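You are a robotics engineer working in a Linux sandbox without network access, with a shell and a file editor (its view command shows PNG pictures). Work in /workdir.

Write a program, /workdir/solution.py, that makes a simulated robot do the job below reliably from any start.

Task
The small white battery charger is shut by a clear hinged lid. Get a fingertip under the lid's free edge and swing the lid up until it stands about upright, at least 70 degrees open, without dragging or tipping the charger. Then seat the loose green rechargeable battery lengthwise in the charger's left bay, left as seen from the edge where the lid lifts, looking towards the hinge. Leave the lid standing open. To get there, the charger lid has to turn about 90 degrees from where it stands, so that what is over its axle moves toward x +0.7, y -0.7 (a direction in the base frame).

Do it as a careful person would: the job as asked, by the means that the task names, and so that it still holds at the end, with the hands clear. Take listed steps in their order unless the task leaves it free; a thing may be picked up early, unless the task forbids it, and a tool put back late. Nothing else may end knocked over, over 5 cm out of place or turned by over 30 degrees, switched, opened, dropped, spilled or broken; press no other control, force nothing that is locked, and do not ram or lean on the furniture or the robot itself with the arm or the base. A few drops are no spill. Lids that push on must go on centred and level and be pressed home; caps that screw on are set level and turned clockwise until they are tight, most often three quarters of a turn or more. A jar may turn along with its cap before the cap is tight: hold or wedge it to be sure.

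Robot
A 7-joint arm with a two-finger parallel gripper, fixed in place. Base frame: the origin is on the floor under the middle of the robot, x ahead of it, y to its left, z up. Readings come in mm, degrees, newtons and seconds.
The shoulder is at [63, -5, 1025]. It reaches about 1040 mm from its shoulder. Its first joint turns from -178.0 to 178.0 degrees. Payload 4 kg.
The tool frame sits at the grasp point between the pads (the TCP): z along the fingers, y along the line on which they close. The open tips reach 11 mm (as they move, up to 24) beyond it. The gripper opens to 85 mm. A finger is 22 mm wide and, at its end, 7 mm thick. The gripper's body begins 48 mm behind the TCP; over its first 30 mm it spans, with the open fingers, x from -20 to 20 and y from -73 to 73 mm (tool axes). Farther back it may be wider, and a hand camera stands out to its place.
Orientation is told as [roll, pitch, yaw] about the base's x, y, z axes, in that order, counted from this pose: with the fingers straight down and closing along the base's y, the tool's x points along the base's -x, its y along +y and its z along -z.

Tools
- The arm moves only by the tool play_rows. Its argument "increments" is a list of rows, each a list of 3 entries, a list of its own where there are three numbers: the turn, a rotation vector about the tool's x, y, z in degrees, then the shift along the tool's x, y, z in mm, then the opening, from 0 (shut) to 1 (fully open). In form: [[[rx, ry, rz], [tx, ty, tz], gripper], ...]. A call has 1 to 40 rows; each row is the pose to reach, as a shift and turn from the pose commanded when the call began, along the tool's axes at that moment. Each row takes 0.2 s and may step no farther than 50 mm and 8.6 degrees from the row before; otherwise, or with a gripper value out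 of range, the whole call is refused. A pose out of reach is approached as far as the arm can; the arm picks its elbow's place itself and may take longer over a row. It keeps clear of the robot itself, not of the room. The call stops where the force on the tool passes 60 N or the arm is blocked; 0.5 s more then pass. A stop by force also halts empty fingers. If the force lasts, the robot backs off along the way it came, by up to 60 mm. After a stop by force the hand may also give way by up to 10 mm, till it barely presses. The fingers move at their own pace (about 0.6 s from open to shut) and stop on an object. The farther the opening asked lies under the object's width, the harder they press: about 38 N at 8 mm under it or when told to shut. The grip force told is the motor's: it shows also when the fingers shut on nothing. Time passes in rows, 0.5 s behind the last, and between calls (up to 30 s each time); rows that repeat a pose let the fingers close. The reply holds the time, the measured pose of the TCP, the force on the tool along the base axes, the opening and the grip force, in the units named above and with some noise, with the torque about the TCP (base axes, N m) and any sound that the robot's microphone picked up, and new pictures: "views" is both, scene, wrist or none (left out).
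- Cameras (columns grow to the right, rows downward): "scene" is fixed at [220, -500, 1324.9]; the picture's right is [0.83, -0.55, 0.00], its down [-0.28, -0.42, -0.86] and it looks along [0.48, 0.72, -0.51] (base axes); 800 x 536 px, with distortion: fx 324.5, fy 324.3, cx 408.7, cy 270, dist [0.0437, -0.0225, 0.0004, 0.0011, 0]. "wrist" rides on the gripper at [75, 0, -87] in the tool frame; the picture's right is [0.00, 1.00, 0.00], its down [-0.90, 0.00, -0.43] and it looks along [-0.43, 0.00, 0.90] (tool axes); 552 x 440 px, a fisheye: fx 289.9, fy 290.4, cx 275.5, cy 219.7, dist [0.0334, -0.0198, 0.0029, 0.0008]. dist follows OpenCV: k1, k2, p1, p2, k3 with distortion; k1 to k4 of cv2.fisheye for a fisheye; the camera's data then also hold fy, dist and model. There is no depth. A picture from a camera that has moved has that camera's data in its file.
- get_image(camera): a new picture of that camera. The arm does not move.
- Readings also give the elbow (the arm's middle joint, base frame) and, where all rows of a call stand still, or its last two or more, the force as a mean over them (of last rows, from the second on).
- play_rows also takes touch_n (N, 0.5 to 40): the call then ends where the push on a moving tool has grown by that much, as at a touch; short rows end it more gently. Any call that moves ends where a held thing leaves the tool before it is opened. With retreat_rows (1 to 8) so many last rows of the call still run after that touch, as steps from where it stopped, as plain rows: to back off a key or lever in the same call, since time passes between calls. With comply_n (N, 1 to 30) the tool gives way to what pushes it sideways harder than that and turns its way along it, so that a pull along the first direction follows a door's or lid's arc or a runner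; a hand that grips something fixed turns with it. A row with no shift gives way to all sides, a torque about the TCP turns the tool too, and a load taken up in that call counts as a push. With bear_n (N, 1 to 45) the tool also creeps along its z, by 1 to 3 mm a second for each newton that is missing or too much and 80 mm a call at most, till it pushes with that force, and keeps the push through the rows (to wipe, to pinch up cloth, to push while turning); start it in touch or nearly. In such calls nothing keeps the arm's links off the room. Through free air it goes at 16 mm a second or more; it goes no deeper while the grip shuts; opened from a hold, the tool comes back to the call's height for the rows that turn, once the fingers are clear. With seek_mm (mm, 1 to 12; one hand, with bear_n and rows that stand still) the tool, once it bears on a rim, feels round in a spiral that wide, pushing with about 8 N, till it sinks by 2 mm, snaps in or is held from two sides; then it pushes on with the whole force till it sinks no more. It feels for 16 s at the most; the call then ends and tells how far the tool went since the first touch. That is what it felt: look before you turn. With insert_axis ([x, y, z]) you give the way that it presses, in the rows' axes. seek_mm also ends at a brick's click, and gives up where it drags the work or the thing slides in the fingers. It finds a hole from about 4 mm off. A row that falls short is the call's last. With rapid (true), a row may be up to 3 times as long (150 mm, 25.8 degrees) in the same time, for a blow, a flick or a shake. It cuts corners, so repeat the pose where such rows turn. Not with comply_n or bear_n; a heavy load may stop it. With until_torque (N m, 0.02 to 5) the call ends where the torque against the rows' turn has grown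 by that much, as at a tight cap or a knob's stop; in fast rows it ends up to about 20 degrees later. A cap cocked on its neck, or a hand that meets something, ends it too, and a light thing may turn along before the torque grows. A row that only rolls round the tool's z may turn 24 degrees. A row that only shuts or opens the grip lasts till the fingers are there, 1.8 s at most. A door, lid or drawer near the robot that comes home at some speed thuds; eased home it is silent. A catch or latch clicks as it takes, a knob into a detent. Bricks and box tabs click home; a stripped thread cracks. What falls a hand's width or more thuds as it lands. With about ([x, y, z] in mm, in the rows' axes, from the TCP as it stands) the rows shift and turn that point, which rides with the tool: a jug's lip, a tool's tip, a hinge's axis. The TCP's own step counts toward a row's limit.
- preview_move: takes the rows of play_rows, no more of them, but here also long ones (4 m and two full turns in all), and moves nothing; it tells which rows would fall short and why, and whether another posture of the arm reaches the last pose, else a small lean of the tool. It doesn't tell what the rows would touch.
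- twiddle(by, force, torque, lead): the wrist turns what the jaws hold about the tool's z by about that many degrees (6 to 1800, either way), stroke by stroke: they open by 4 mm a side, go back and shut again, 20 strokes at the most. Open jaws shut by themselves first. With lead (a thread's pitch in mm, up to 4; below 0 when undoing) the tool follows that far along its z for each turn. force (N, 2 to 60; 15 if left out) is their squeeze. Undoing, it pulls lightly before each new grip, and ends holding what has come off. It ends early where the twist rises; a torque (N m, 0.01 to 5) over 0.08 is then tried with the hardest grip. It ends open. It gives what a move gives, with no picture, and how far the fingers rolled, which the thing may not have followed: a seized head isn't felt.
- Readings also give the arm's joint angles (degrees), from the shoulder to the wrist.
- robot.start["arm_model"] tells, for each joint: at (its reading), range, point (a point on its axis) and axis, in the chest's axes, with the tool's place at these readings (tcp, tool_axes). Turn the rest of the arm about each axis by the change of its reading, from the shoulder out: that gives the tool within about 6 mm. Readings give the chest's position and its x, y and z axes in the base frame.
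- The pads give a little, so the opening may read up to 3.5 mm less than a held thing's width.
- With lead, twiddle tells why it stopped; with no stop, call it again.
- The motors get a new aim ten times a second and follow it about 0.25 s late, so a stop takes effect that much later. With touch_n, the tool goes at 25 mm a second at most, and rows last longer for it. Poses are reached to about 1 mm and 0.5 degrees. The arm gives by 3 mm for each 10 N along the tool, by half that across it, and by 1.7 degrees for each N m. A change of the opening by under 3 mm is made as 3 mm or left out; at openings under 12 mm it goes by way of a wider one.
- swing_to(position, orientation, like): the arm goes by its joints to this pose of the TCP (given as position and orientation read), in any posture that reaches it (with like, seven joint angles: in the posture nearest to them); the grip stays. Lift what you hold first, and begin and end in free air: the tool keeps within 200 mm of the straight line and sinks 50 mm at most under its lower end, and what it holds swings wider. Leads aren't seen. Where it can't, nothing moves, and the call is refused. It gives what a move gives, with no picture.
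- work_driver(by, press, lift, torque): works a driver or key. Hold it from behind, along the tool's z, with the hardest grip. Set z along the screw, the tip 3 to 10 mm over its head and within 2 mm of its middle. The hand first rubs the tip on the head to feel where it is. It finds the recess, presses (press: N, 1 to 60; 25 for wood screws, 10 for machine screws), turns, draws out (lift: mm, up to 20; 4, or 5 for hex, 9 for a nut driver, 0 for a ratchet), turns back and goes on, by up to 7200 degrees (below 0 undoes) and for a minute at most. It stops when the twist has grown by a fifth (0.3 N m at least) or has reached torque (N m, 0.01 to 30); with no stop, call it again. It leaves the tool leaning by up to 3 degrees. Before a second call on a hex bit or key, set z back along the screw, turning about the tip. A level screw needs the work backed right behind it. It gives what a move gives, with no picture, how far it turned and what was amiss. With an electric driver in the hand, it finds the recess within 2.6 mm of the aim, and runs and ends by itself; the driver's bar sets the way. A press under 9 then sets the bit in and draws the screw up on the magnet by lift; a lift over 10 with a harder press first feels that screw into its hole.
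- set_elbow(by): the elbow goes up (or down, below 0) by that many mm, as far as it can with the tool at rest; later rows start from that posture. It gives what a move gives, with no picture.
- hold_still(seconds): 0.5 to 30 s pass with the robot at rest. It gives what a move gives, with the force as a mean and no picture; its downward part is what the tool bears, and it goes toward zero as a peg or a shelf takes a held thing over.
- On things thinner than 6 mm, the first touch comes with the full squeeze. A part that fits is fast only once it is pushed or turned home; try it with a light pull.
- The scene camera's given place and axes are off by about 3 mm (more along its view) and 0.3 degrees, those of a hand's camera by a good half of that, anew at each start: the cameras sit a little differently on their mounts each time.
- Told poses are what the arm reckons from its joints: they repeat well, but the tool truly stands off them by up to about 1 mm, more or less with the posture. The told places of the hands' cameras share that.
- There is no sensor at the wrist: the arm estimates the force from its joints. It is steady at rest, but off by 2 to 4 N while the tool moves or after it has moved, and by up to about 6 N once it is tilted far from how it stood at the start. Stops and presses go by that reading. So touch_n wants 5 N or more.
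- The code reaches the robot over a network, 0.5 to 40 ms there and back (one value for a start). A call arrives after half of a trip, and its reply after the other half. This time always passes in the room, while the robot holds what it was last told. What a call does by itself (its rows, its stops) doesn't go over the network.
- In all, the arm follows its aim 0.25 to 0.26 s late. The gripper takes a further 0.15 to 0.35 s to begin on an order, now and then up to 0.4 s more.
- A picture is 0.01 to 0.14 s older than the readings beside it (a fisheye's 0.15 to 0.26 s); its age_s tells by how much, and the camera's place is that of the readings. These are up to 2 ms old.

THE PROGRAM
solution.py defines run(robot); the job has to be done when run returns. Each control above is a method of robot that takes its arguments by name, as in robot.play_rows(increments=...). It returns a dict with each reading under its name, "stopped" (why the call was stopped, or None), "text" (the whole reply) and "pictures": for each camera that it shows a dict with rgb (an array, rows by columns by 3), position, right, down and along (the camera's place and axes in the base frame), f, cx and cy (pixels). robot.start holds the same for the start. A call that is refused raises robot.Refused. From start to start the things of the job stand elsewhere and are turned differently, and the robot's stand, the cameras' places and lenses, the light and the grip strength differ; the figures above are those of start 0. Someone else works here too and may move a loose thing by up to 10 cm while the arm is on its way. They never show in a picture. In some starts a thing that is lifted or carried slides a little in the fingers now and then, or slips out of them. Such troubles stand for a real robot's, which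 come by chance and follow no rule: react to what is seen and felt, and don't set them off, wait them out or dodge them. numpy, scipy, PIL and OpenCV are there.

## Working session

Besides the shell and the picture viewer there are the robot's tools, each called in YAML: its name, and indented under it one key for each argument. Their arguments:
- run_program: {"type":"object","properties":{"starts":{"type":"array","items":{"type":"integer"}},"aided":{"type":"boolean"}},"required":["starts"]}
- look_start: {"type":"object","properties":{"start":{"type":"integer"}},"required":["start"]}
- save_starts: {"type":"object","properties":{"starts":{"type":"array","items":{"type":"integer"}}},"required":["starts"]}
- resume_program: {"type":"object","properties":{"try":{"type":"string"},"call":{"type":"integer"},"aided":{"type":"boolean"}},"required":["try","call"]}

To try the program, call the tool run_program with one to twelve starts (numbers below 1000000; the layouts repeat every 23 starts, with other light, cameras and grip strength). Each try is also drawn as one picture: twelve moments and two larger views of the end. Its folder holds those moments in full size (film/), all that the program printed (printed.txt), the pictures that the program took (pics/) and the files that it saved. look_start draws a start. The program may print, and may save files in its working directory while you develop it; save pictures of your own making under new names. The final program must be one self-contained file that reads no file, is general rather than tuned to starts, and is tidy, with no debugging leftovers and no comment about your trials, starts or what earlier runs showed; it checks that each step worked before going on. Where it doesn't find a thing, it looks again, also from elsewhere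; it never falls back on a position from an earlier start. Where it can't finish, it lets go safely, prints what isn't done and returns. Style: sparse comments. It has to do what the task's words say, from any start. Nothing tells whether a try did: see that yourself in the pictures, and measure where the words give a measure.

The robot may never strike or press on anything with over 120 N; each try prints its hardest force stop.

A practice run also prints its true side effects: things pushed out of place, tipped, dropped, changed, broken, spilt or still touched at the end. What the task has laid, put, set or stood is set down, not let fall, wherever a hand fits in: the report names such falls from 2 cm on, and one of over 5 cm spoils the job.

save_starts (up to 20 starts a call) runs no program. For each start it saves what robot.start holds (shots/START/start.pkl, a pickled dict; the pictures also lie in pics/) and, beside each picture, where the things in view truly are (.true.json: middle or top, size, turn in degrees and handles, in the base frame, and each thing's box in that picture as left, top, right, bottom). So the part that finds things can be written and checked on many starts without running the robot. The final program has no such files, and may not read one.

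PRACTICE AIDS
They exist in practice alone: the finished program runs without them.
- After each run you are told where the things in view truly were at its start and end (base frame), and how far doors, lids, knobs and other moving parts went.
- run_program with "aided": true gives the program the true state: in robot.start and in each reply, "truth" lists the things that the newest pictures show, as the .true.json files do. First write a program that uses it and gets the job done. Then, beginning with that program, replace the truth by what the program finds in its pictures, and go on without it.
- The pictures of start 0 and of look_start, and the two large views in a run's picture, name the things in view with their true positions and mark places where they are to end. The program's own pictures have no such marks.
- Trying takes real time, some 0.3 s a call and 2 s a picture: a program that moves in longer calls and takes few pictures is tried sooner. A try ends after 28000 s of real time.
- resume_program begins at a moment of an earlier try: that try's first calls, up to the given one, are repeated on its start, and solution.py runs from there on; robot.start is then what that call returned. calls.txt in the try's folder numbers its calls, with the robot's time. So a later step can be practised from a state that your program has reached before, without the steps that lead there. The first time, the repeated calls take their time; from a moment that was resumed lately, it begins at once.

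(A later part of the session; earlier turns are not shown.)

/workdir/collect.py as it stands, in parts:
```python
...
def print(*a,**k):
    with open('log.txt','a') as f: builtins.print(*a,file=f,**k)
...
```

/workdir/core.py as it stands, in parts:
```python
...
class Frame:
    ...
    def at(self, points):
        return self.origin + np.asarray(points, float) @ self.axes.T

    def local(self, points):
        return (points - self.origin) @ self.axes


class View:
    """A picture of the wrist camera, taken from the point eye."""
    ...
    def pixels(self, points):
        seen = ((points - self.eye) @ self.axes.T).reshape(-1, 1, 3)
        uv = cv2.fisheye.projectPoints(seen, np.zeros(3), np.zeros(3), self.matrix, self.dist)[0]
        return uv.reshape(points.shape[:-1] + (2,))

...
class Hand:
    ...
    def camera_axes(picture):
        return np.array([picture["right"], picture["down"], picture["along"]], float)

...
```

View /workdir/m.png

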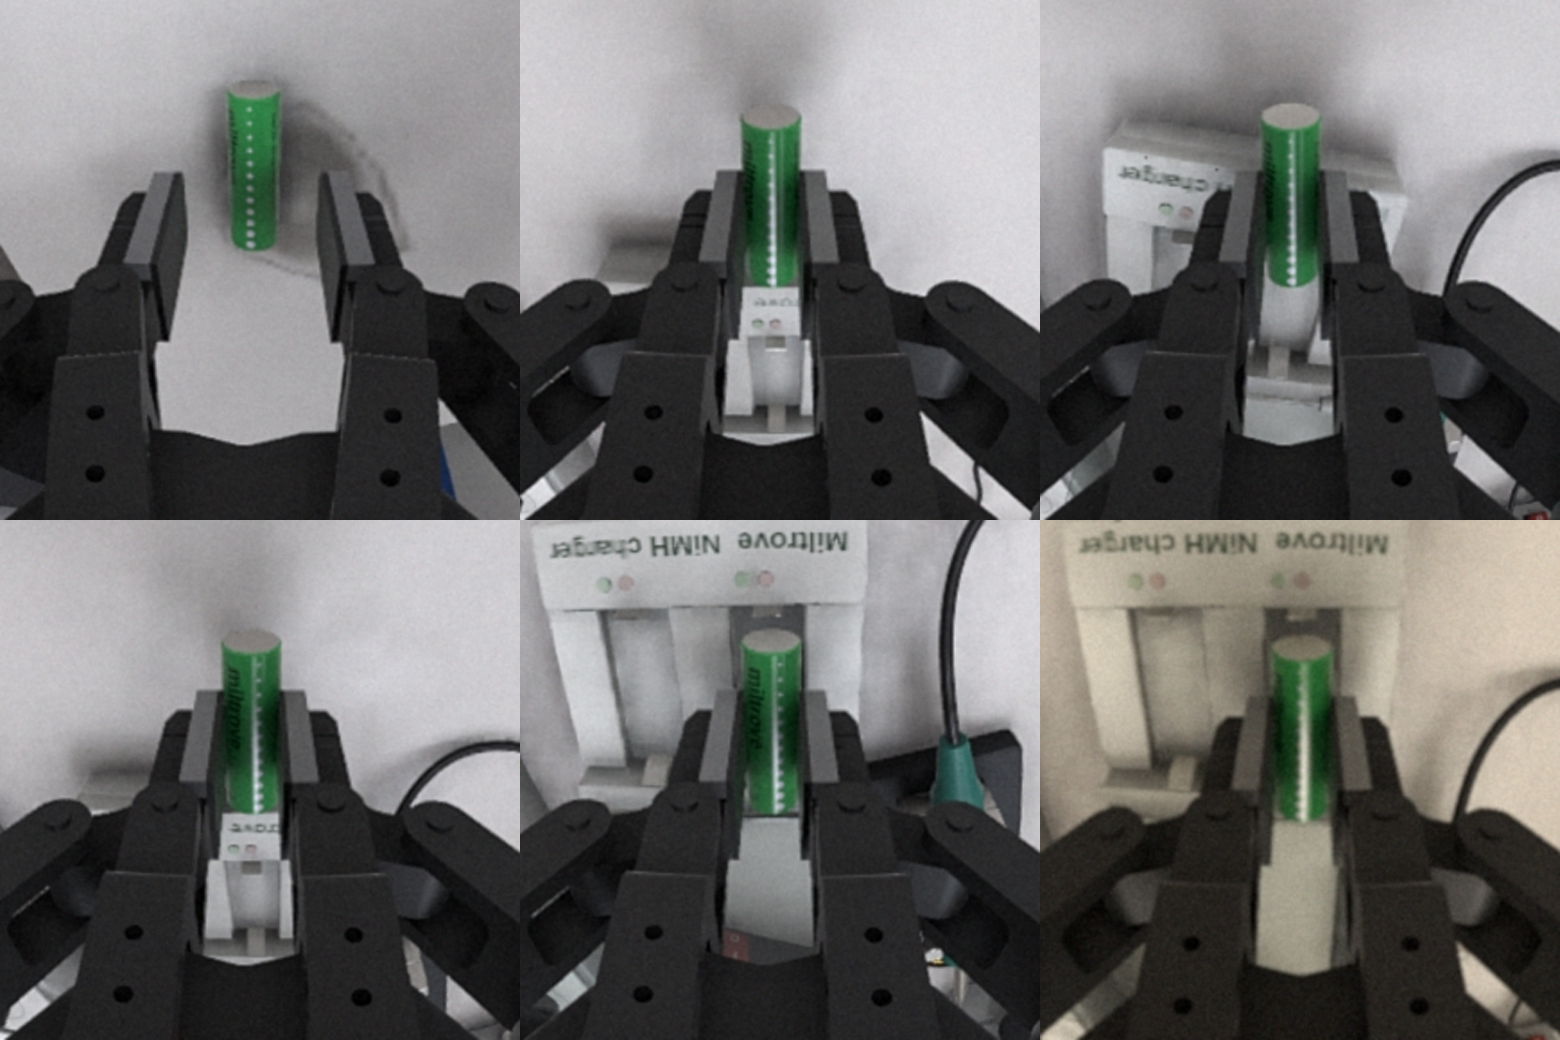

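```bash
cd /workdir && python - <<'E'
import cv2,numpy as np,pickle
from core import *
S=pickle.load(open('runs/018_start311/shots.pkl','rb'))
ims=[]
for i in (21,22,23):
    sh=S[i]; pic=sh['pictures']['wrist']; ax=Hand.camera_axes(pic); v=View(pic,ax,sh['pose'][0]+sh['mount']@ax)
    l=[t for t in sh['truth'] if t['name']=='charger lid'][0]
    C=Frame(np.r_[(np.array(l['pivot'])-41*np.array([1,-1,0])/2**.5)[:2],740],-45)
    c=v.pixels(C.at([[-21,8,22]]))[0]; x0,y0=int(c[0])-45,int(c[1])-45; k=6
    im=cv2.resize(pic['rgb'][y0:y0+90,x0:x0+90,::-1],None,fx=k,fy=k,interpolation=cv2.INTER_CUBIC)
    im=cv2.normalize(im,None,0,255,cv2.NORM_MINMAX)
    for z,col in ((22,(255,0,0)),(29,(0,0,255))):
        for y in (-22,-14,14,22):
            p=(v.pixels(C.at([[-21,y,z]]))[0]-[x0,y0]+.5)*k; cv2.circle(im,tuple(p.astype(int)),3,col,-1)
    ims.append(im); print(i,l['now'],C.local(v.eye).round())
import glob
F=sorted(glob.glob('runs/021_start318/pics/*wrist.png')); print([f[-13:-10] for f in F])
row=[cv2.resize(cv2.imread(F[i]),(270,215),interpolation=cv2.INTER_AREA) for i in range(14,32)]
cv2.imwrite('m.png',np.vstack([np.hstack(ims),np.hstack(row[:6]),np.hstack(row[6:12]),np.hstack(row[12:])]))
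E
```

```text
21 51.1 [-34.  76. 186.]
22 72.6 [-10.  77. 199.]Traceback (most recent call last):
  File "<stdin>", line 10, in <module>
cv2.error: OpenCV(4.12.0) /io/opencv/modules/imgproc/src/resize.cpp:4208: error: (-215:Assertion failed) !ssize.empty() in function 'resize'
```

View /workdir/m.png

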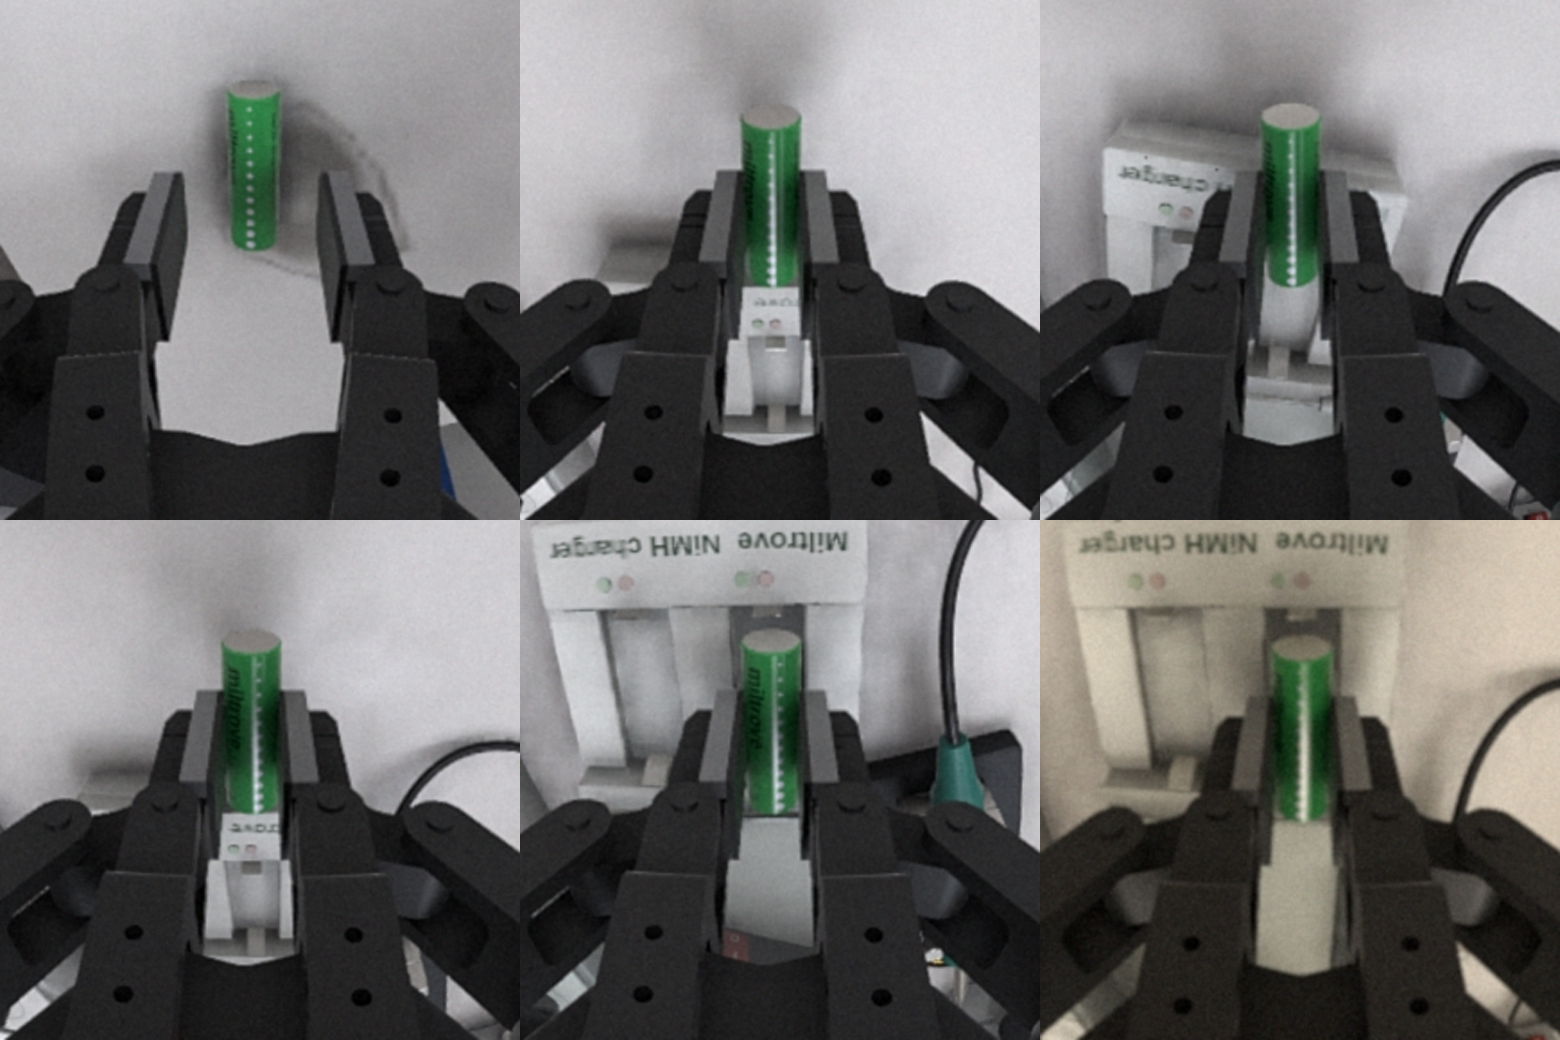

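```bash
cd /workdir && python - <<'E'
import cv2,numpy as np,pickle
from core import *
S=pickle.load(open('runs/018_start311/shots.pkl','rb'))
ims=[]
for i in (20,21,22):
    sh=S[i]; pic=sh['pictures']['wrist']; ax=Hand.camera_axes(pic); v=View(pic,ax,sh['pose'][0]+sh['mount']@ax)
    l=[t for t in sh['truth'] if t['name']=='charger lid'][0]
    C=Frame(np.r_[(np.array(l['pivot'])-41*np.array([1,-1,0])/2**.5)[:2],740],-45)
    c=v.pixels(C.at([[-21,8,22]]))[0]; x0,y0=max(0,int(c[0])-45),int(c[1])-45; k=6
    im=cv2.resize(pic['rgb'][y0:y0+90,x0:x0+90,::-1],None,fx=k,fy=k,interpolation=cv2.INTER_CUBIC)
    im=cv2.normalize(im,None,0,255,cv2.NORM_MINMAX)
    for z,col in ((22,(255,0,0)),(29,(0,0,255))):
        for y in (-22,-14,14,22):
            p=(v.pixels(C.at([[-21,y,z]]))[0]-[x0,y0]+.5)*k; cv2.circle(im,(int(p[0]),int(p[1])),3,col,-1)
    ims.append(im); print(i,l['now'],C.local(v.eye).round())
import glob
F=sorted(glob.glob('runs/021_start318/pics/*wrist.png')); print([f[-13:-10] for f in F])
row=[cv2.resize(cv2.imread(F[i]),(270,215),interpolation=cv2.INTER_AREA) for i in range(14,32)]
cv2.imwrite('m2.png',np.vstack([np.hstack(ims),np.hstack(row[:6]),np.hstack(row[6:12]),np.hstack(row[12:])]))
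E
```

```text
20 30.3 [-49.  76. 165.]
21 51.1 [-34.  76. 186.]
22 72.6 [-10.  77. 199.]
['000', '004', '006', '009', '011', '017', '020', '022', '026', '036', '039', '042', '045', '047', '050', '058', '063', '065', '072', '074', '084', '086', '092', '105', '108', '110', '112', '117', '122', '127', '132', '135', '144', '146', '156', '158']
```

View /workdir/m2.png

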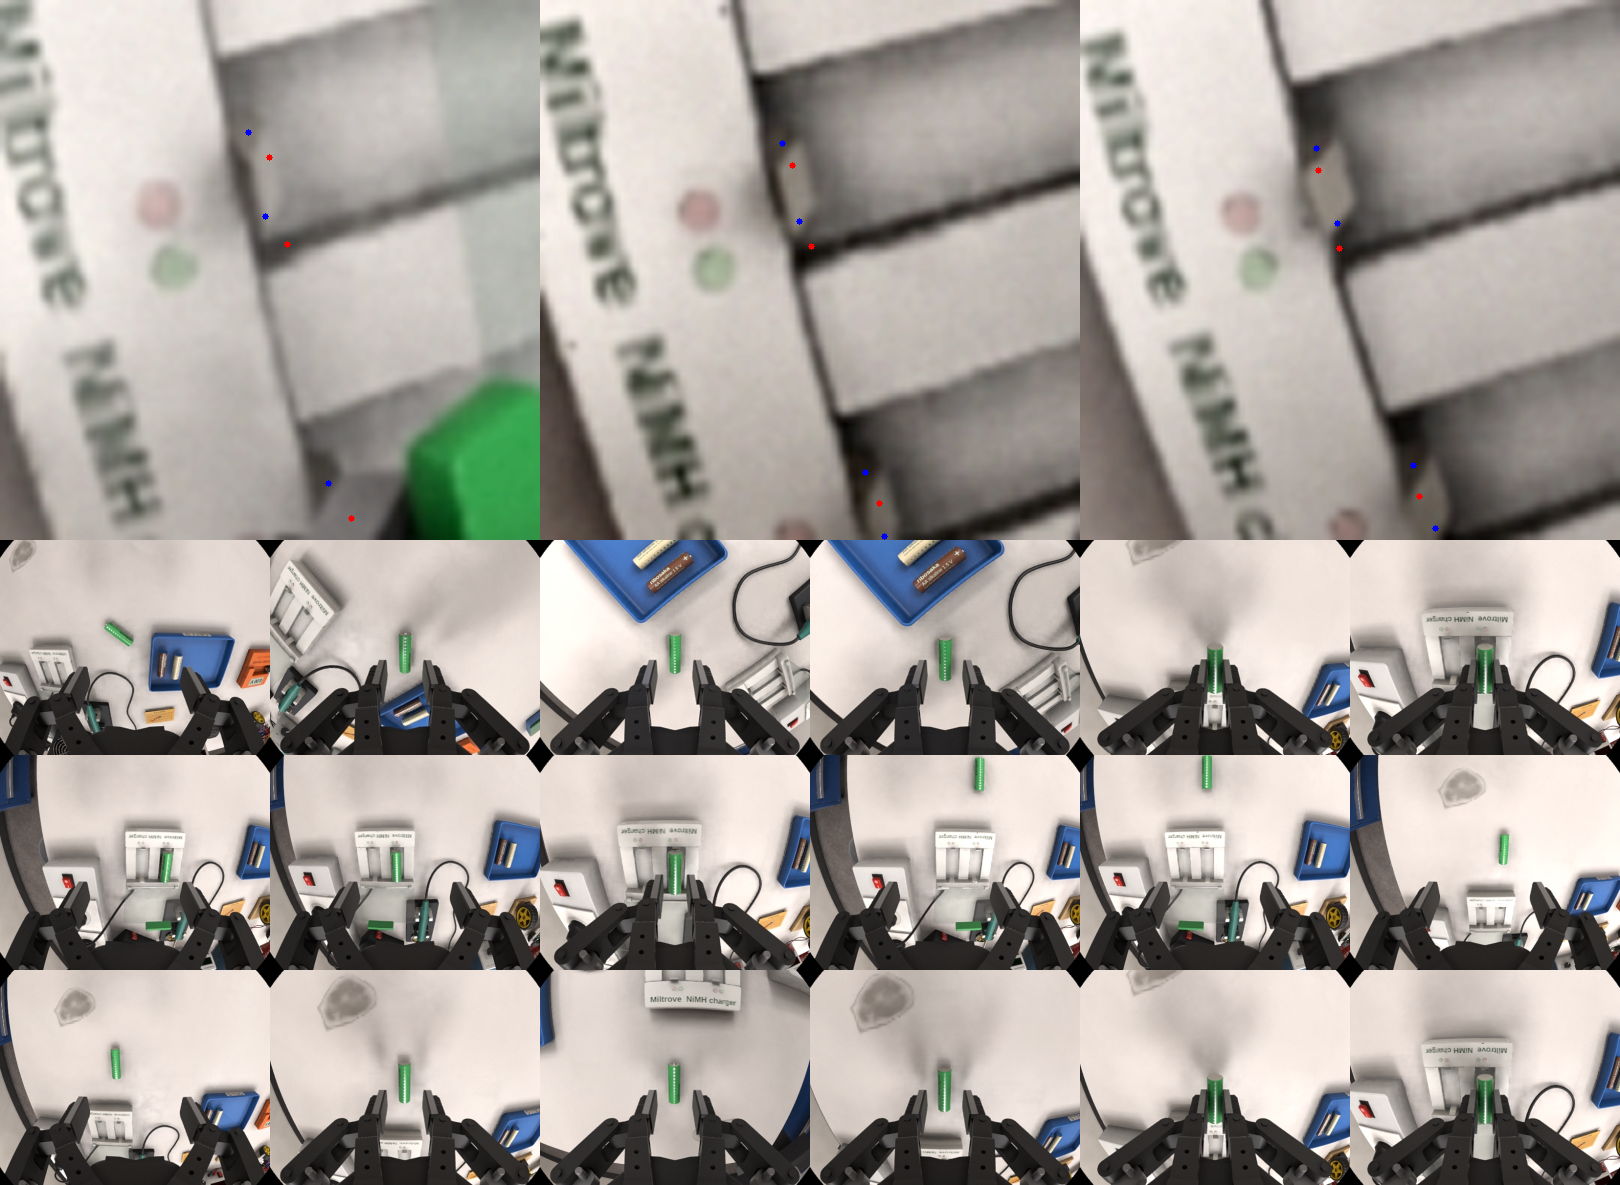

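```bash
cd /workdir && wc -l core.py && sed -n 1,330p core.py
```

```text
703 core.py
"""Swing the charger's lid open and seat the green battery in its left bay (mm, degrees, N)."""
import contextlib
import itertools
from collections import namedtuple

import cv2
import numpy as np
from scipy.ndimage import map_coordinates
from scipy.optimize import least_squares, minimize
from scipy.spatial.transform import Rotation

UP = np.array([0.0, 0.0, 1.0])
FINGERS_DOWN = np.diag([-1.0, 1.0, -1.0])
HINGEWARD = -45.0  # heading in which the task says that the lid swings

# The charger's frame: origin on the bench under its middle, x towards the hinge, y to the left.
TAB = np.array([-29.4, 0.0, 32.7])
TAB_SIZE = np.array([10.4, 31.5, 5.0])
HINGE = np.array([41.0, 0.0, 31.0])
BAY = np.array([5.0, 18.0, 21.0])  # middle of a seated battery
DECK = 22.0
BODY = np.array([[-47, -44, -50], [47, 44, DECK]])
RAISED_LID = np.array([[36, -44, -50], [56, 44, 108]])
CLEAR = 125.0  # a TCP at this height keeps the open fingers over the raised lid
CARRY = 57.0  # and at this one a held battery over the deck

# The fingertip's way as (radius, angle) about the hinge: in under the tab, a pause, then up in one stroke.
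FIRST_LIFT = [(79, 0), (76, 0), (74.5, 0), (73, 0), (73, 0), (73, 0), (73, 3), (73, 7.5), (73, 12)]

RADIUS = 7.0
SLEEVE, SLEEVE_RADIUS = 47.2, 6.6  # the part of the battery that shows green

# The tool's frame.
HOOK = np.array([0.0, -42.6, 11.0])  # inner edge of one open fingertip
SHUT_TIP = 24.3
BITE = 5.0  # how far the fingertips reach past the battery's axis
STROKE = 85.0

Grasp = namedtuple("Grasp", "twist shift opening")  # twist against the battery, shift along the tool's x
PLAIN_GRASPS = [Grasp(0, 0, 34), Grasp(180, 0, 34)]
TIGHT_GRASPS = [Grasp(twist, shift, 62 if twist % 180 else 22) for twist in (0, 180, 90, 270) for shift in (0, -7, 7)]

LOOKOUTS = [(620, 0), (500, 170), (640, -170), (700, 170), (420, -80), (380, 330), (480, -330)]
LOOKOUT_HEIGHT = 1000.0


class Failure(Exception):
    pass


def unit(a):
    return a / np.linalg.norm(a, axis=-1, keepdims=True)


def wrap(angle):
    return (angle + 180) % 360 - 180


def nearest(heading, to):
    """The heading of an undirected line, taken within 90 degrees of another."""
    return to + wrap(2 * (heading - to)) / 2


def turn(axes, angles):
    return Rotation.from_euler(axes, angles, degrees=True).as_matrix()


def downward(yaw):
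    return turn("z", yaw) @ FINGERS_DOWN


def grid(*ranges):
    return np.stack(np.meshgrid(*ranges, indexing="ij"), -1)


class Frame:
    def __init__(self, origin, yaw, pitch=0.0):
        self.origin, self.yaw, self.pitch = np.array(origin, float), yaw, pitch
        self.axes = turn("ZY", [yaw, pitch])

    def at(self, points):
        return self.origin + np.asarray(points, float) @ self.axes.T

    def local(self, points):
        return (points - self.origin) @ self.axes


class View:
    """A picture of the wrist camera, taken from the point eye."""

    def __init__(self, picture, axes, eye):
        self.axes, self.eye = axes, eye
        self.matrix = np.array([[picture["f"], 0, picture["cx"]], [0, picture["fy"], picture["cy"]], [0, 0, 1]])
        self.dist = np.array(picture["dist"], float)
        self.picture = picture
        self.rgb = picture["rgb"].astype(np.float32)
        self.grey = self.rgb.mean(2)
        self.blobs = [Blob(self, outline) for outline in self.green_outlines()]

    def pixels(self, points):
        seen = ((points - self.eye) @ self.axes.T).reshape(-1, 1, 3)
        uv = cv2.fisheye.projectPoints(seen, np.zeros(3), np.zeros(3), self.matrix, self.dist)[0]
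        return uv.reshape(points.shape[:-1] + (2,))

    def rays(self, uv):
        xy = cv2.fisheye.undistortPoints(uv.reshape(-1, 1, 2), self.matrix, self.dist)[:, 0]
        return unit(xy @ self.axes[:2] + self.axes[2])

    def sample(self, points):
        uv = self.pixels(points)
        return map_coordinates(self.grey, [uv[..., 1], uv[..., 0]], order=1, mode="nearest")

    def green_outlines(self):
        rgb = cv2.GaussianBlur(self.rgb, (0, 0), 0.6)
        lit = rgb[self.grey >= np.median(self.grey)][::7] + 1
        r, g, b = np.moveaxis(rgb / np.median(lit / lit.mean(1, keepdims=True), axis=0), 2, 0)
        green = (g - np.maximum(r, b)) / (g + 25)
        mask = cv2.morphologyEx((green > 0.17).astype(np.uint8), cv2.MORPH_CLOSE, np.ones((5, 5)))
        count, labels, stats, _ = cv2.connectedComponentsWithStats(mask)
        for label in range(1, count):
            x, y, w, h, area = stats[label]
            if area < 40:
                continue
            x, y = max(x - 3, 0), max(y - 3, 0)
            box = np.s_[y:y + h + 6, x:x + w + 6]
            own = labels[box] == label
            level = np.percentile(green[box][own], 70)
            if level > 0.19:
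                patch = green[box] * cv2.dilate(own.astype(np.uint8), np.ones((3, 3)))
                fine = cv2.resize(patch, None, fx=4, fy=4, interpolation=cv2.INTER_CUBIC)
                hull = cv2.convexHull(cv2.findNonZero((fine > 0.45 * level).astype(np.uint8)))
                yield (hull[:, 0] - 1.5) / 4 + [x, y]


class Blob:
    """A green patch, kept as the extent of its outline in a fan of directions."""

    def __init__(self, view, outline):
        self.eye, self.rays = view.eye, view.rays(outline)
        self.ray = view.rays((outline.min(0) + outline.max(0)) / 2)[0]
        side = unit(np.cross(view.axes[1], self.ray))
        angles = np.linspace(0, 2 * np.pi, 48, endpoint=False)
        fan = np.outer(side, np.cos(angles)) + np.outer(np.cross(self.ray, side), np.sin(angles))
        self.fan = fan * view.matrix[0, 0]
        self.extent = self.reach(self.rays)

    def reach(self, rays):
        return (rays / (rays @ self.ray)[:, None] @ self.fan).max(0)

    def misfit(self, points):
        return self.extent - self.reach(points - self.eye)

    def distance(self, point):
        return np.linalg.norm(np.cross(point - self.eye, self.ray))

    def footprint(self, height):
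        """Length and heading of the patch on a level plane."""
        flat = self.rays[:, :2] * (height - self.eye[2]) / self.rays[:, 2:]
        _, (a, b), heading = cv2.minAreaRect(flat.astype(np.float32))
        return max(a, b), heading + 90 * (b > a)


def tab_shape(frame, eye=None):
    corners = grid(*[[-1, 1]] * 3).reshape(-1, 1, 3)
    return frame.at((corners * (TAB_SIZE / 2 - 0.7 * (1 - np.eye(3)))).reshape(-1, 3))


def battery_shape(frame, eye):
    """The part of the sleeve's two rims that faces the eye."""
    _, y, z = frame.local(eye)
    angles = np.arctan2(z, y) + np.linspace(-1, 1, 15) * np.arccos(RADIUS / max(np.hypot(y, z), RADIUS))
    rim = SLEEVE_RADIUS * np.column_stack([0 * angles, np.cos(angles), np.sin(angles)])
    return frame.at(np.vstack([rim + [SLEEVE / 2, 0, 0], rim - [SLEEVE / 2, 0, 0]]))


def fit(blobs, shape, guess, height_play=1e3, pitch_play=0.01):
    """The pose in which the shape matches the blobs, and the mean error in pixels."""
    play = np.array([1e3, 1e3, height_play, 1e3, pitch_play])

    def pose(q):
        return Frame(guess.origin + q[:3], guess.yaw + q[3], guess.pitch + q[4])

    def errors(q):
        frame = pose(q)
        return np.concatenate([q / play] + [blob.misfit(shape(frame, blob.eye)) for blob in blobs])

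    result = least_squares(errors, np.zeros(5), loss="soft_l1", f_scale=0.5, max_nfev=60)
    return pose(result.x), np.abs(result.fun[5:]).mean()


def refit(views, shape, guess, within, **play):
    """Fit the shape to the blobs that lie near the guess; None if they do not match it."""
    blobs = [min(view.blobs, key=lambda blob: blob.distance(guess.origin), default=None) for view in views]
    if any(blob is None or blob.distance(guess.origin) > within for blob in blobs):
        return None
    frame, error = fit(blobs, shape, guess, **play)
    return frame if error < 1.5 else None


def stereo(views, shape, lengths, across=0.0, pitch=0.0, heights=(0, np.inf), **play):
    """Find a shape anywhere in two views; lengths bound its long side, and across is its yaw against that."""
    best, least = None, 2.0
    for a, b in itertools.product(views[0].blobs, views[1].blobs):
        depth = np.linalg.lstsq(np.column_stack([a.ray, -b.ray]), b.eye - a.eye, rcond=None)[0][0]
        point = a.eye + depth * a.ray
        if not 60 < depth < 600 or b.distance(point) > 5 or a.ray[2] > -0.3:
            continue
        size, heading = a.footprint(point[2])
        if not lengths[0] < size < lengths[1] or not heights[0] < point[2] < heights[1]:
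            continue
        yaw = nearest(heading + across, HINGEWARD)
        frame, error = fit([a, b], shape, Frame(point, yaw, pitch), **play)
        error *= max(1, depth / 200)
        if error < least:
            best, least = frame, error
    return best


def on_lid(point, angle):
    return HINGE + turn("y", angle) @ point


def charger_of(tab):
    level = Frame(tab.origin, tab.yaw)
    return Frame(level.at(-on_lid(TAB - HINGE, tab.pitch)), tab.yaw)


def tab_of(charger, angle=0.0):
    return Frame(charger.at(on_lid(TAB - HINGE, angle)), charger.yaw, angle)


def lid_angle(view, charger):
    """The lid's opening, told by where its tab is seen; None if the tab is not on its arc."""
    angles = np.arange(-2, 112, 0.5)
    shapes = [tab_shape(tab_of(charger, angle)) for angle in angles]
    errors = np.array([[np.abs(blob.misfit(shape)).mean() for shape in shapes] for blob in view.blobs])
    if errors.size == 0 or errors.min() > 5:
        return None
    return angles[errors.min(0).argmin()]


LABEL = grid(np.arange(-45, -35.9, 0.5), np.arange(-39, 39.1, 0.5), [DECK])[:, :, 0]


def lettering(view, points):
    """Fine dark detail on a grid of points, free of shading."""
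    image = np.log(view.sample(points) + 20).astype(np.float32)
    return cv2.GaussianBlur(image, (0, 0), 0.8) - cv2.GaussianBlur(image, (0, 0), 4)


def label_strength(view, charger):
    return np.median(np.abs(np.diff(lettering(view, charger.at(LABEL)), axis=1)).max(0))


def register(view, charger, label):
    """Match the label on the charger's deck; gives the charger's pose, or None."""
    wide = grid(np.arange(-60, -20.9, 0.5), np.arange(-54, 54.1, 0.5), [DECK])[:, :, 0]
    found = []
    for twist in np.arange(-12, 12.1, 2):
        image = lettering(view, Frame(charger.origin, charger.yaw + twist).at(wide))
        _, score, _, (column, row) = cv2.minMaxLoc(cv2.matchTemplate(image, label, cv2.TM_CCOEFF_NORMED))
        found.append((score, *(wide[row, column] - LABEL[0, 0])[:2], twist))

    def pose(q):
        return Frame(Frame(charger.origin, charger.yaw + q[2]).at([q[0], q[1], 0]), charger.yaw + q[2])

    def mismatch(q):
        return -np.corrcoef(lettering(view, pose(q).at(LABEL)).ravel(), label.ravel())[0, 1]

    start = np.array(max(found)[1:])
    simplex = start + np.vstack([np.zeros(3), 0.5 * np.eye(3)])
    result = minimize(mismatch, start, method="Nelder-Mead", options={"initial_simplex": simplex, "xatol": 0.02})
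    return pose(result.x) if -result.fun > 0.55 else None


def nub_contrast(view, battery):
    """Contrast on the end face nearer the camera: the minus end is plain, the plus end is not."""
    end = np.sign(battery.local(view.eye)[0]) * (SLEEVE / 2 + 1)
    face = grid([end], np.linspace(-4, 4, 17), np.linspace(-3, 2, 11))
    grey = view.sample(battery.at(face))
    return grey.std() / (grey.mean() + 20)


def hand_outline(opening):
    """Points on the undersides of the fingertips, fingers, knuckles and camera, in the tool's frame."""
    half = opening / 2
    faces = [(-11, 11, half, half + 7, SHUT_TIP), (-11, 11, half, half + 13, SHUT_TIP - 8),
             (-20, 20, 0, half + 31, -48), (20, 100, 0, 25, -68)]
    points = np.vstack([grid(np.linspace(x0, x1, 8), np.linspace(y0, y1, 8), [z]).reshape(-1, 3)
                        for x0, x1, y0, y1, z in faces])
    return np.vstack([points, points * [1, -1, 1]])


class Hand:
    def __init__(self, robot):
        self.robot, self.opening = robot, STROKE
        self.read(robot.start)
        picture = robot.start["pictures"]["wrist"]
        self.mount = self.camera_axes(picture) @ (picture["position"] - self.position)

    @staticmethod
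    def camera_axes(picture):
        return np.array([picture["right"], picture["down"], picture["along"]], float)

    def read(self, reply):
        self.reply, self.width = reply, reply["width"]
        self.position = np.array(reply["position"], float)
        self.rotation = turn("xyz", reply["orientation"]) @ FINGERS_DOWN
        self.yaw = np.degrees(np.arctan2(-self.rotation[0, 1], self.rotation[1, 1]))

    def follow(self, poses, step=40.0, **options):
        """Pass through (position, rotation) pairs; False if stopped or left short of the last."""
        rows, here, facing = [], self.position, self.rotation
        for there, rotation in poses:
            spin = Rotation.from_matrix(facing.T @ rotation)
            count = int(max(np.linalg.norm(there - here) / step, np.degrees(spin.magnitude()) / 7.5)) + 1
            for share in np.arange(1, count + 1) / count:
                rows.append((here + share * (there - here), facing @ (spin ** share).as_matrix()))
            here, facing = there, rotation
        rows += rows[-1:] * 3
        for first in range(0, len(rows), 40):
            increments = [[Rotation.from_matrix(self.rotation.T @ rotation).as_rotvec(degrees=True).tolist(),
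                           ((there - self.position) @ self.rotation).tolist(), self.opening / STROKE]
                          for there, rotation in rows[first:first + 40]]
            if max(np.linalg.norm(increments[0][0]) / 8.5, np.linalg.norm(increments[0][1]) / 49) > 1:
                return False
            self.read(self.robot.play_rows(increments=increments, views="none", **options))
            if self.reply["stopped"]:
                return False
        askew = np.degrees(Rotation.from_matrix(self.rotation.T @ facing).magnitude())
```

```bash
cd /workdir && sed -n 330,900p core.py
```

```text
        askew = np.degrees(Rotation.from_matrix(self.rotation.T @ facing).magnitude())
        return np.linalg.norm(self.position - here) < 4 and askew < 3

    def move(self, position, rotation=None, **options):
        return self.follow([(position, self.rotation if rotation is None else rotation)], **options)

    def rise(self, height):
        if self.position[2] < height:
            self.move(np.append(self.position[:2], height))

    def travel(self, position, yaw):
        """Go there with the fingers down, turning the way that keeps the last joint in its range."""
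        def bearing(point):
            return np.degrees(np.arctan2(point[1], point[0] - 60))

        joint = self.reply["joint angles"][6]
        joint += wrap(180 + self.yaw - bearing(self.position) - joint)
        swing = wrap(180 + yaw - bearing(position)) - joint + bearing(position) - bearing(self.position)
        shares = np.linspace(0, 1, int(abs(swing) / 60) + 2)[1:]
        return self.follow([(self.position + share * (position - self.position), downward(self.yaw + share * swing))
                            for share in shares])

    def wait(self, rows, views="none"):
        still = [[0, 0, 0], [0, 0, 0], self.opening / STROKE]
        self.read(self.robot.play_rows(increments=[still] * rows, views=views))

    def open_to(self, opening):
        if opening != self.opening:
            self.opening = opening
            self.wait(5)

    def holding(self):
        return self.opening == 0 and self.width > 6

    def look(self):
        self.wait(2, "wrist")
        picture = self.reply["pictures"]["wrist"]
        axes = self.camera_axes(picture)
        return View(picture, axes, self.position + self.mount @ axes)

    def look_twice(self, position, yaw, apart):
        views = []
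        for side in (-0.5, 0.5):
            self.travel(position + downward(yaw)[:, 1] * side * apart, yaw)
            views.append(self.look())
        return views

    def calibrate(self, views):
        """Correct the camera's place by the edges of the wide open pads; gives the views corrected."""
        edges = []
        for side in (-1, 1):
            edges += [((x, side * 42.7, 11), (0, 0, 1)) for x in np.linspace(-7, 7, 8)]
            for z in np.linspace(-20, 6, 10):
                edges += [((-11, side * 42.7, z), (-1, 0, 0)), ((11, side * 44.1, z), (1, 0, 0))]
        points, outward = np.moveaxis(np.array(edges, float), 1, 0)
        axes = views[-1].axes @ self.rotation
        view = View(views[-1].picture, axes, self.mount @ axes)
        uv = view.pixels(points)
        normals = unit(view.pixels(points + np.cross(outward, [0, 1, 0])) - uv)[:, ::-1] * [1, -1]
        normals *= np.sign(((view.pixels(points + outward) - uv) * normals).sum(1, keepdims=True))
        effect = np.column_stack([((view.pixels(points - axis) - uv) * normals).sum(1) for axis in axes])

        steps = np.arange(-200, 201) / 10
        lines = uv[:, None] + steps[:, None] * normals[:, None]
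        grey = cv2.GaussianBlur(np.mean([each.grey for each in views], 0), (0, 0), 0.8)
        slopes = np.gradient(map_coordinates(grey, [lines[..., 1], lines[..., 0]]), axis=1).clip(0)
        shifts = grid(*[np.linspace(-5, 5, 21)] * 3).reshape(-1, 3)
        columns = np.rint(200 + 10 * shifts @ effect.T).astype(int).clip(0, 400)
        shift = shifts[np.sqrt(slopes)[np.arange(len(points)), columns].sum(1).argmax()]
        seen = steps[(slopes * (np.abs(steps - (effect @ shift)[:, None]) < 2)).argmax(1)]
        shift = least_squares(lambda q: effect @ q - seen, shift, loss="soft_l1", f_scale=0.3).x
        self.mount = self.mount + shift
        return [View(each.picture, each.axes, each.eye + shift @ each.axes) for each in views]


class Job:
    def __init__(self, robot):
        self.hand = Hand(robot)
        self.charger = self.label = self.battery = None
        self.angle = 0.0
        self.todo = ["open the lid", "seat the battery in the left bay"]

    def height(self, above):
        return self.charger.origin[2] + above

    def search(self, finder):
        """Look over the bench from one place after another until the finder gives a result."""
        for x, y in LOOKOUTS:
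            self.hand.rise(LOOKOUT_HEIGHT - 60)
            self.hand.open_to(STROKE)
            found = finder(self.hand.look_twice(np.array([x, y, LOOKOUT_HEIGHT]), HINGEWARD, 80))
            if found:
                return found
        return None

    def look_down(self, point, apart=60):
        self.hand.rise(self.height(CLEAR) - 2)
        self.hand.open_to(STROKE)
        return self.hand.look_twice(np.append(point[:2], self.height(CLEAR)), self.charger.yaw, apart)

    def find_charger(self):
        """Find the charger by the lid's tab; its label tells the front, and is kept for tracking it."""
        for _ in range(3):
            tab = self.search(lambda views: stereo(views, tab_shape, (22, 44), across=90, pitch=self.angle))
            if tab is None:
                break
            for facing in (0, 180):
                self.charger = charger_of(Frame(tab.origin, tab.yaw + facing, self.angle))
                views = self.hand.calibrate(self.look_down(self.charger.at([-15, 0, 0]), 90 if self.angle < 6 else 60))
                near = refit(views, tab_shape, tab_of(self.charger, self.angle), 25)
                if near is None:
                    break
                self.charger, mirrored = charger_of(near), charger_of(Frame(near.origin, near.yaw + 180, self.angle))
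                if label_strength(views[1], self.charger) > label_strength(views[1], mirrored):
                    self.label = lettering(views[1], self.charger.at(LABEL))
                    return
        raise Failure("the charger was not found")

    def inspect(self):
        """Update the charger's pose and the lid's angle; gives the views."""
        for _ in range(3):
            views = self.look_down(self.charger.at([-15, 0, 0]))
            charger = register(views[1], self.charger, self.label) or register(views[0], self.charger, self.label)
            angles = [lid_angle(view, charger or self.charger) for view in views]
            seen = [angle for angle in angles if angle is not None]
            # With the label covered, a tab still in its place tells that nothing has moved.
            if seen and (charger or len(seen) == 2 and abs(np.mean(seen) - self.angle) < 2):
                self.charger, self.angle = charger or self.charger, np.mean(seen)
                return views
            self.find_charger()
        raise Failure("the charger was lost from sight")

    def open_lid(self):
        for lower in (0.0, 0.8, -0.8, 0.0, 0.8):
            if self.angle > 80:
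                return
            self.swing_lid(lower)
            self.inspect()
        if self.angle < 73:
            raise Failure(f"the lid stands only {self.angle:.0f} degrees open")

    def swing_lid(self, lower):
        """Hook one tip of the slanted, open hand under the tab and lead it round the hinge."""
        hand, charger, angle = self.hand, self.charger, self.angle
        upright = downward(charger.yaw - 90)
        slanted = charger.axes @ turn("y", -45) @ charger.axes.T @ upright

        def hook(points, step):
            return hand.follow([(charger.at(point) - slanted @ HOOK, slanted) for point in points], step)

        def lead(path, step):
            return hook([on_lid([-radius, 0, -4.1 - lower], each) for radius, each in path], step)

        def prise():
            nonlocal charger, angle
            views = []
            for point in ([-55, -35, 52], [-55, 12, 52], [-43, 0, 36]):
                if not hook([point], step=20):
                    return False
                views.append(hand.look())
                tab = refit(views, tab_shape, tab_of(self.charger, angle), 6)
                if tab is None:
                    return False
            charger = charger_of(tab)
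            if not (lead([(80, 1)], step=4) and lead(FIRST_LIFT, step=7)):
                return False
            angle = lid_angle(hand.look(), charger) or 0.0
            return angle >= 6

        hand.rise(self.height(CLEAR) - 2)
        hand.open_to(STROKE)
        hand.travel(charger.at([-50, 0, CLEAR + 10]), charger.yaw - 90)
        if hook([[-75, 0, CLEAR - 25]], step=40) and (prise() if angle < 6 else lead([(95, angle - 6)], step=15)):
            if lead([(73, angle - 6), (68, angle - 6)], step=3):
                lead([(68, each) for each in np.linspace(angle, 100, 20)], step=8)
        tip = charger.local(hand.position + hand.rotation @ HOOK)
        hook([tip + [-12, 0, 0], tip + [-45, 0, 10]], step=10)
        hand.rise(self.height(CLEAR + 40))
        hand.move(hand.position, upright)

    def find_battery(self):
        """Measure the battery from close by where it was last seen, or else after a search."""
        def battery_in(views):
            options = {"heights": (self.height(-10), self.height(55)), "pitch_play": 10}
            lying = stereo(views, battery_shape, (33, 66), **options)
            return lying or stereo(views, battery_shape, (12, 90), pitch=90, **options)

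        for _ in range(4):
            if self.battery:
                on_charger = np.abs(self.charger.local(self.battery.origin)[:2]).max() < 50
                self.battery = battery_in(self.inspect() if on_charger else self.look_down(self.battery.origin))
                if self.battery:
                    return
            self.battery = self.search(battery_in)
        raise Failure("the battery was not found")

    def grasp_pose(self, grasp):
        yaw = self.battery.yaw + grasp.twist
        tips = self.battery.origin[2] - BITE
        if self.battery.origin[2] > self.height(DECK):
            tips = max(tips, self.height(DECK + 0.7))
        return np.append(self.battery.origin[:2], tips + SHUT_TIP) + grasp.shift * downward(yaw)[:, 0], yaw

    def room(self, grasp):
        """The hand's clearance from the charger's body and from its lid."""
        position, yaw = self.grasp_pose(grasp)
        points = self.charger.local(position + hand_outline(grasp.opening) @ downward(yaw).T)
        return np.array([np.maximum(low - points, points - high).max(1).min() for low, high in (BODY, RAISED_LID)])

    def hover(self, grasp, above):
        """Look at the battery from over a grasp; None if it is no longer there."""
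        hand = self.hand
        position, yaw = self.grasp_pose(grasp)
        if abs(wrap(yaw - hand.yaw)) > 15 or np.linalg.norm((position - hand.position)[:2]) > 10:
            hand.rise(self.height(CLEAR))
            hand.travel(np.append(position[:2], self.height(CLEAR + 15)), yaw)
        hand.open_to(grasp.opening)
        if not hand.move(position + above * UP, downward(yaw)):
            return None
        view = hand.look()
        battery = refit([view], battery_shape, self.battery, 8, height_play=0.01)
        self.battery = battery or self.battery
        return view if battery else None

    def polar_grasp(self):
        """The plain grasp that has the battery's minus end towards the camera, and so to the spring."""
        contrasts = {}
        for grasp in PLAIN_GRASPS:
            view = self.hover(grasp, 35)
            if view is None:
                return None
            contrasts[grasp] = nub_contrast(view, self.battery)
        return min(contrasts, key=contrasts.get)

    def tight_grasp(self, misses):
        def merit(grasp):
            return self.room(grasp).clip(max=3).sum() - grasp.opening / 20 - abs(grasp.shift) / 10

        ranked = sorted(TIGHT_GRASPS, key=merit, reverse=True)
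        return ranked[misses * 2 % len(ranked)]

    def pick(self, grasp):
        hand = self.hand
        if grasp is None or self.hover(grasp, 20) is None:
            return False
        position, yaw = self.grasp_pose(grasp)
        hand.move(position, downward(yaw), step=4, touch_n=7)
        if hand.position[2] < position[2] + BITE:
            hand.open_to(0)
        if not hand.holding():
            hand.open_to(grasp.opening)
        return hand.holding()

    def carry(self, point):
        """Take the held battery, low over the bench, to a point of the charger's frame."""
        hand = self.hand
        for _ in range(3):
            hand.rise(self.height(point[2] - 2))
            arrived = hand.holding() and hand.travel(self.charger.at(point), self.charger.yaw)
            self.battery = Frame(hand.position, hand.yaw)
            if not hand.holding():
                print("The battery slipped out of the fingers.")
                return False
            if arrived:
                return True
        return False

    def insert(self):
        """Lay the held battery into the bay, checking on the way how it sits in the fingers."""
        hand, spot = self.hand, np.array([-90, BAY[1], 0])
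        for over_bay in (False, True):
            if not self.carry(spot + CARRY * UP):
                return False
            view = hand.look()
            gripped = Frame(hand.position - (SHUT_TIP - BITE) * UP, hand.yaw)
            battery = refit([view], battery_shape, gripped, 15, height_play=0.3, pitch_play=1.5)
            if battery is None or abs(battery.pitch) > 10 or np.abs(gripped.local(battery.origin)).max() > 10:
                return False
            if over_bay:
                charger = register(view, self.charger, self.label)
                if charger is None:
                    return False
                self.charger = charger
            spot = (BAY + [0.5, 0, 0] - gripped.local(battery.origin)) * [1, 1, 0]
        hand.move(self.charger.at(spot + (CARRY - 3) * UP), downward(self.charger.yaw), step=3)
        hand.move(self.charger.at(spot + (DECK + 0.8 + SHUT_TIP) * UP), downward(self.charger.yaw), step=2, touch_n=8)
        self.release()
        return True

    def release(self):
        hand = self.hand
        hand.open_to(max(hand.width, 2 * RADIUS) + 9)
        hand.move(hand.position + 15 * UP, step=5)
        self.battery = Frame(hand.position, hand.yaw)

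    def put_aside(self):
        """Lay a held battery on the bench in front of the charger; one held on end is leant over first."""
        hand = self.hand
        if not hand.holding():
            return
        steepness = abs(self.battery.axes[2, 0])
        self.carry([-130, BAY[1], CARRY + 4 + 18 * steepness])
        if steepness > 0.9:
            hand.move(hand.position, hand.rotation @ turn("y", -28))
        if hand.holding():
            hand.move(np.append(hand.position[:2], self.height(RADIUS + SHUT_TIP - BITE)), step=3, touch_n=6)
            self.release()

    def press(self, force):
        """Push the battery home with the shut fingertips; True if they then stand at its seated height."""
        hand, top = self.hand, BAY + (RADIUS + SHUT_TIP) * UP
        hand.open_to(0)
        hand.move(self.charger.at(top + 14 * UP), downward(self.charger.yaw), step=20)
        hand.move(self.charger.at(top - 0.7 * force * UP), downward(self.charger.yaw), step=1.5, touch_n=force)
        home = self.charger.local(hand.position)[2] < top[2] + 1.2
        hand.move(hand.position + 15 * UP, step=5)
        hand.open_to(2 * RADIUS)
        return home

    def load_battery(self):
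        home, presses, misses = False, 0, 0
        for _ in range(16):
            self.open_lid()
            self.find_battery()
            place = self.charger.local(self.battery.origin)
            askew = abs(nearest(self.battery.yaw - self.charger.yaw, 0))
            in_bay = (np.abs(place - BAY) < [6, 5, 9]).all() and askew < 10
            if in_bay and home and place[2] < BAY[2] + 3.5 and abs(self.battery.pitch) < 7:
                return
            if in_bay and presses < 3:
                home, presses = self.press(10 + 6 * presses), presses + 1
                continue
            home, presses = False, 0
            on_bench = place[2] < RADIUS + 4
            if on_bench:
                self.battery = Frame(np.append(self.battery.origin[:2], self.height(RADIUS)), self.battery.yaw)
            plain = on_bench and misses < 3 and all(self.room(grasp).min() > 5 for grasp in PLAIN_GRASPS)
            if not self.pick(self.polar_grasp() if plain else self.tight_grasp(misses)):
                print("The battery was not picked up; looking for it again.")
                misses += 1
                continue
            misses = 0
            if not (plain and self.insert()):
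                self.put_aside()
                self.inspect()
        raise Failure("the battery would not go into the bay")

    def work(self):
        hand = self.hand
        with contextlib.suppress(hand.robot.Refused):  # the search also gets there, in the present posture
            hand.read(hand.robot.swing_to(position=[*LOOKOUTS[0], LOOKOUT_HEIGHT], orientation=[0, 0, HINGEWARD],
                                          like=[0, 35, 0, 65, 0, 80, 135]))
        self.find_charger()
        self.open_lid()
        self.todo.pop(0)
        self.load_battery()
        self.todo = ["leave the lid standing open"]
        self.open_lid()

    def withdraw(self):
        if self.charger:
            self.put_aside()
            self.hand.rise(self.height(CLEAR + 80))


def run(robot):
    job = Job(robot)
    try:
        job.work()
    except (Failure, robot.Refused) as trouble:
        print(f"Stopped: {trouble}. Not done: {'; '.join(job.todo)}.")
    else:
        print(f"Done: the battery is seated and the lid stands {job.angle:.0f} degrees open.")
    job.withdraw()
```

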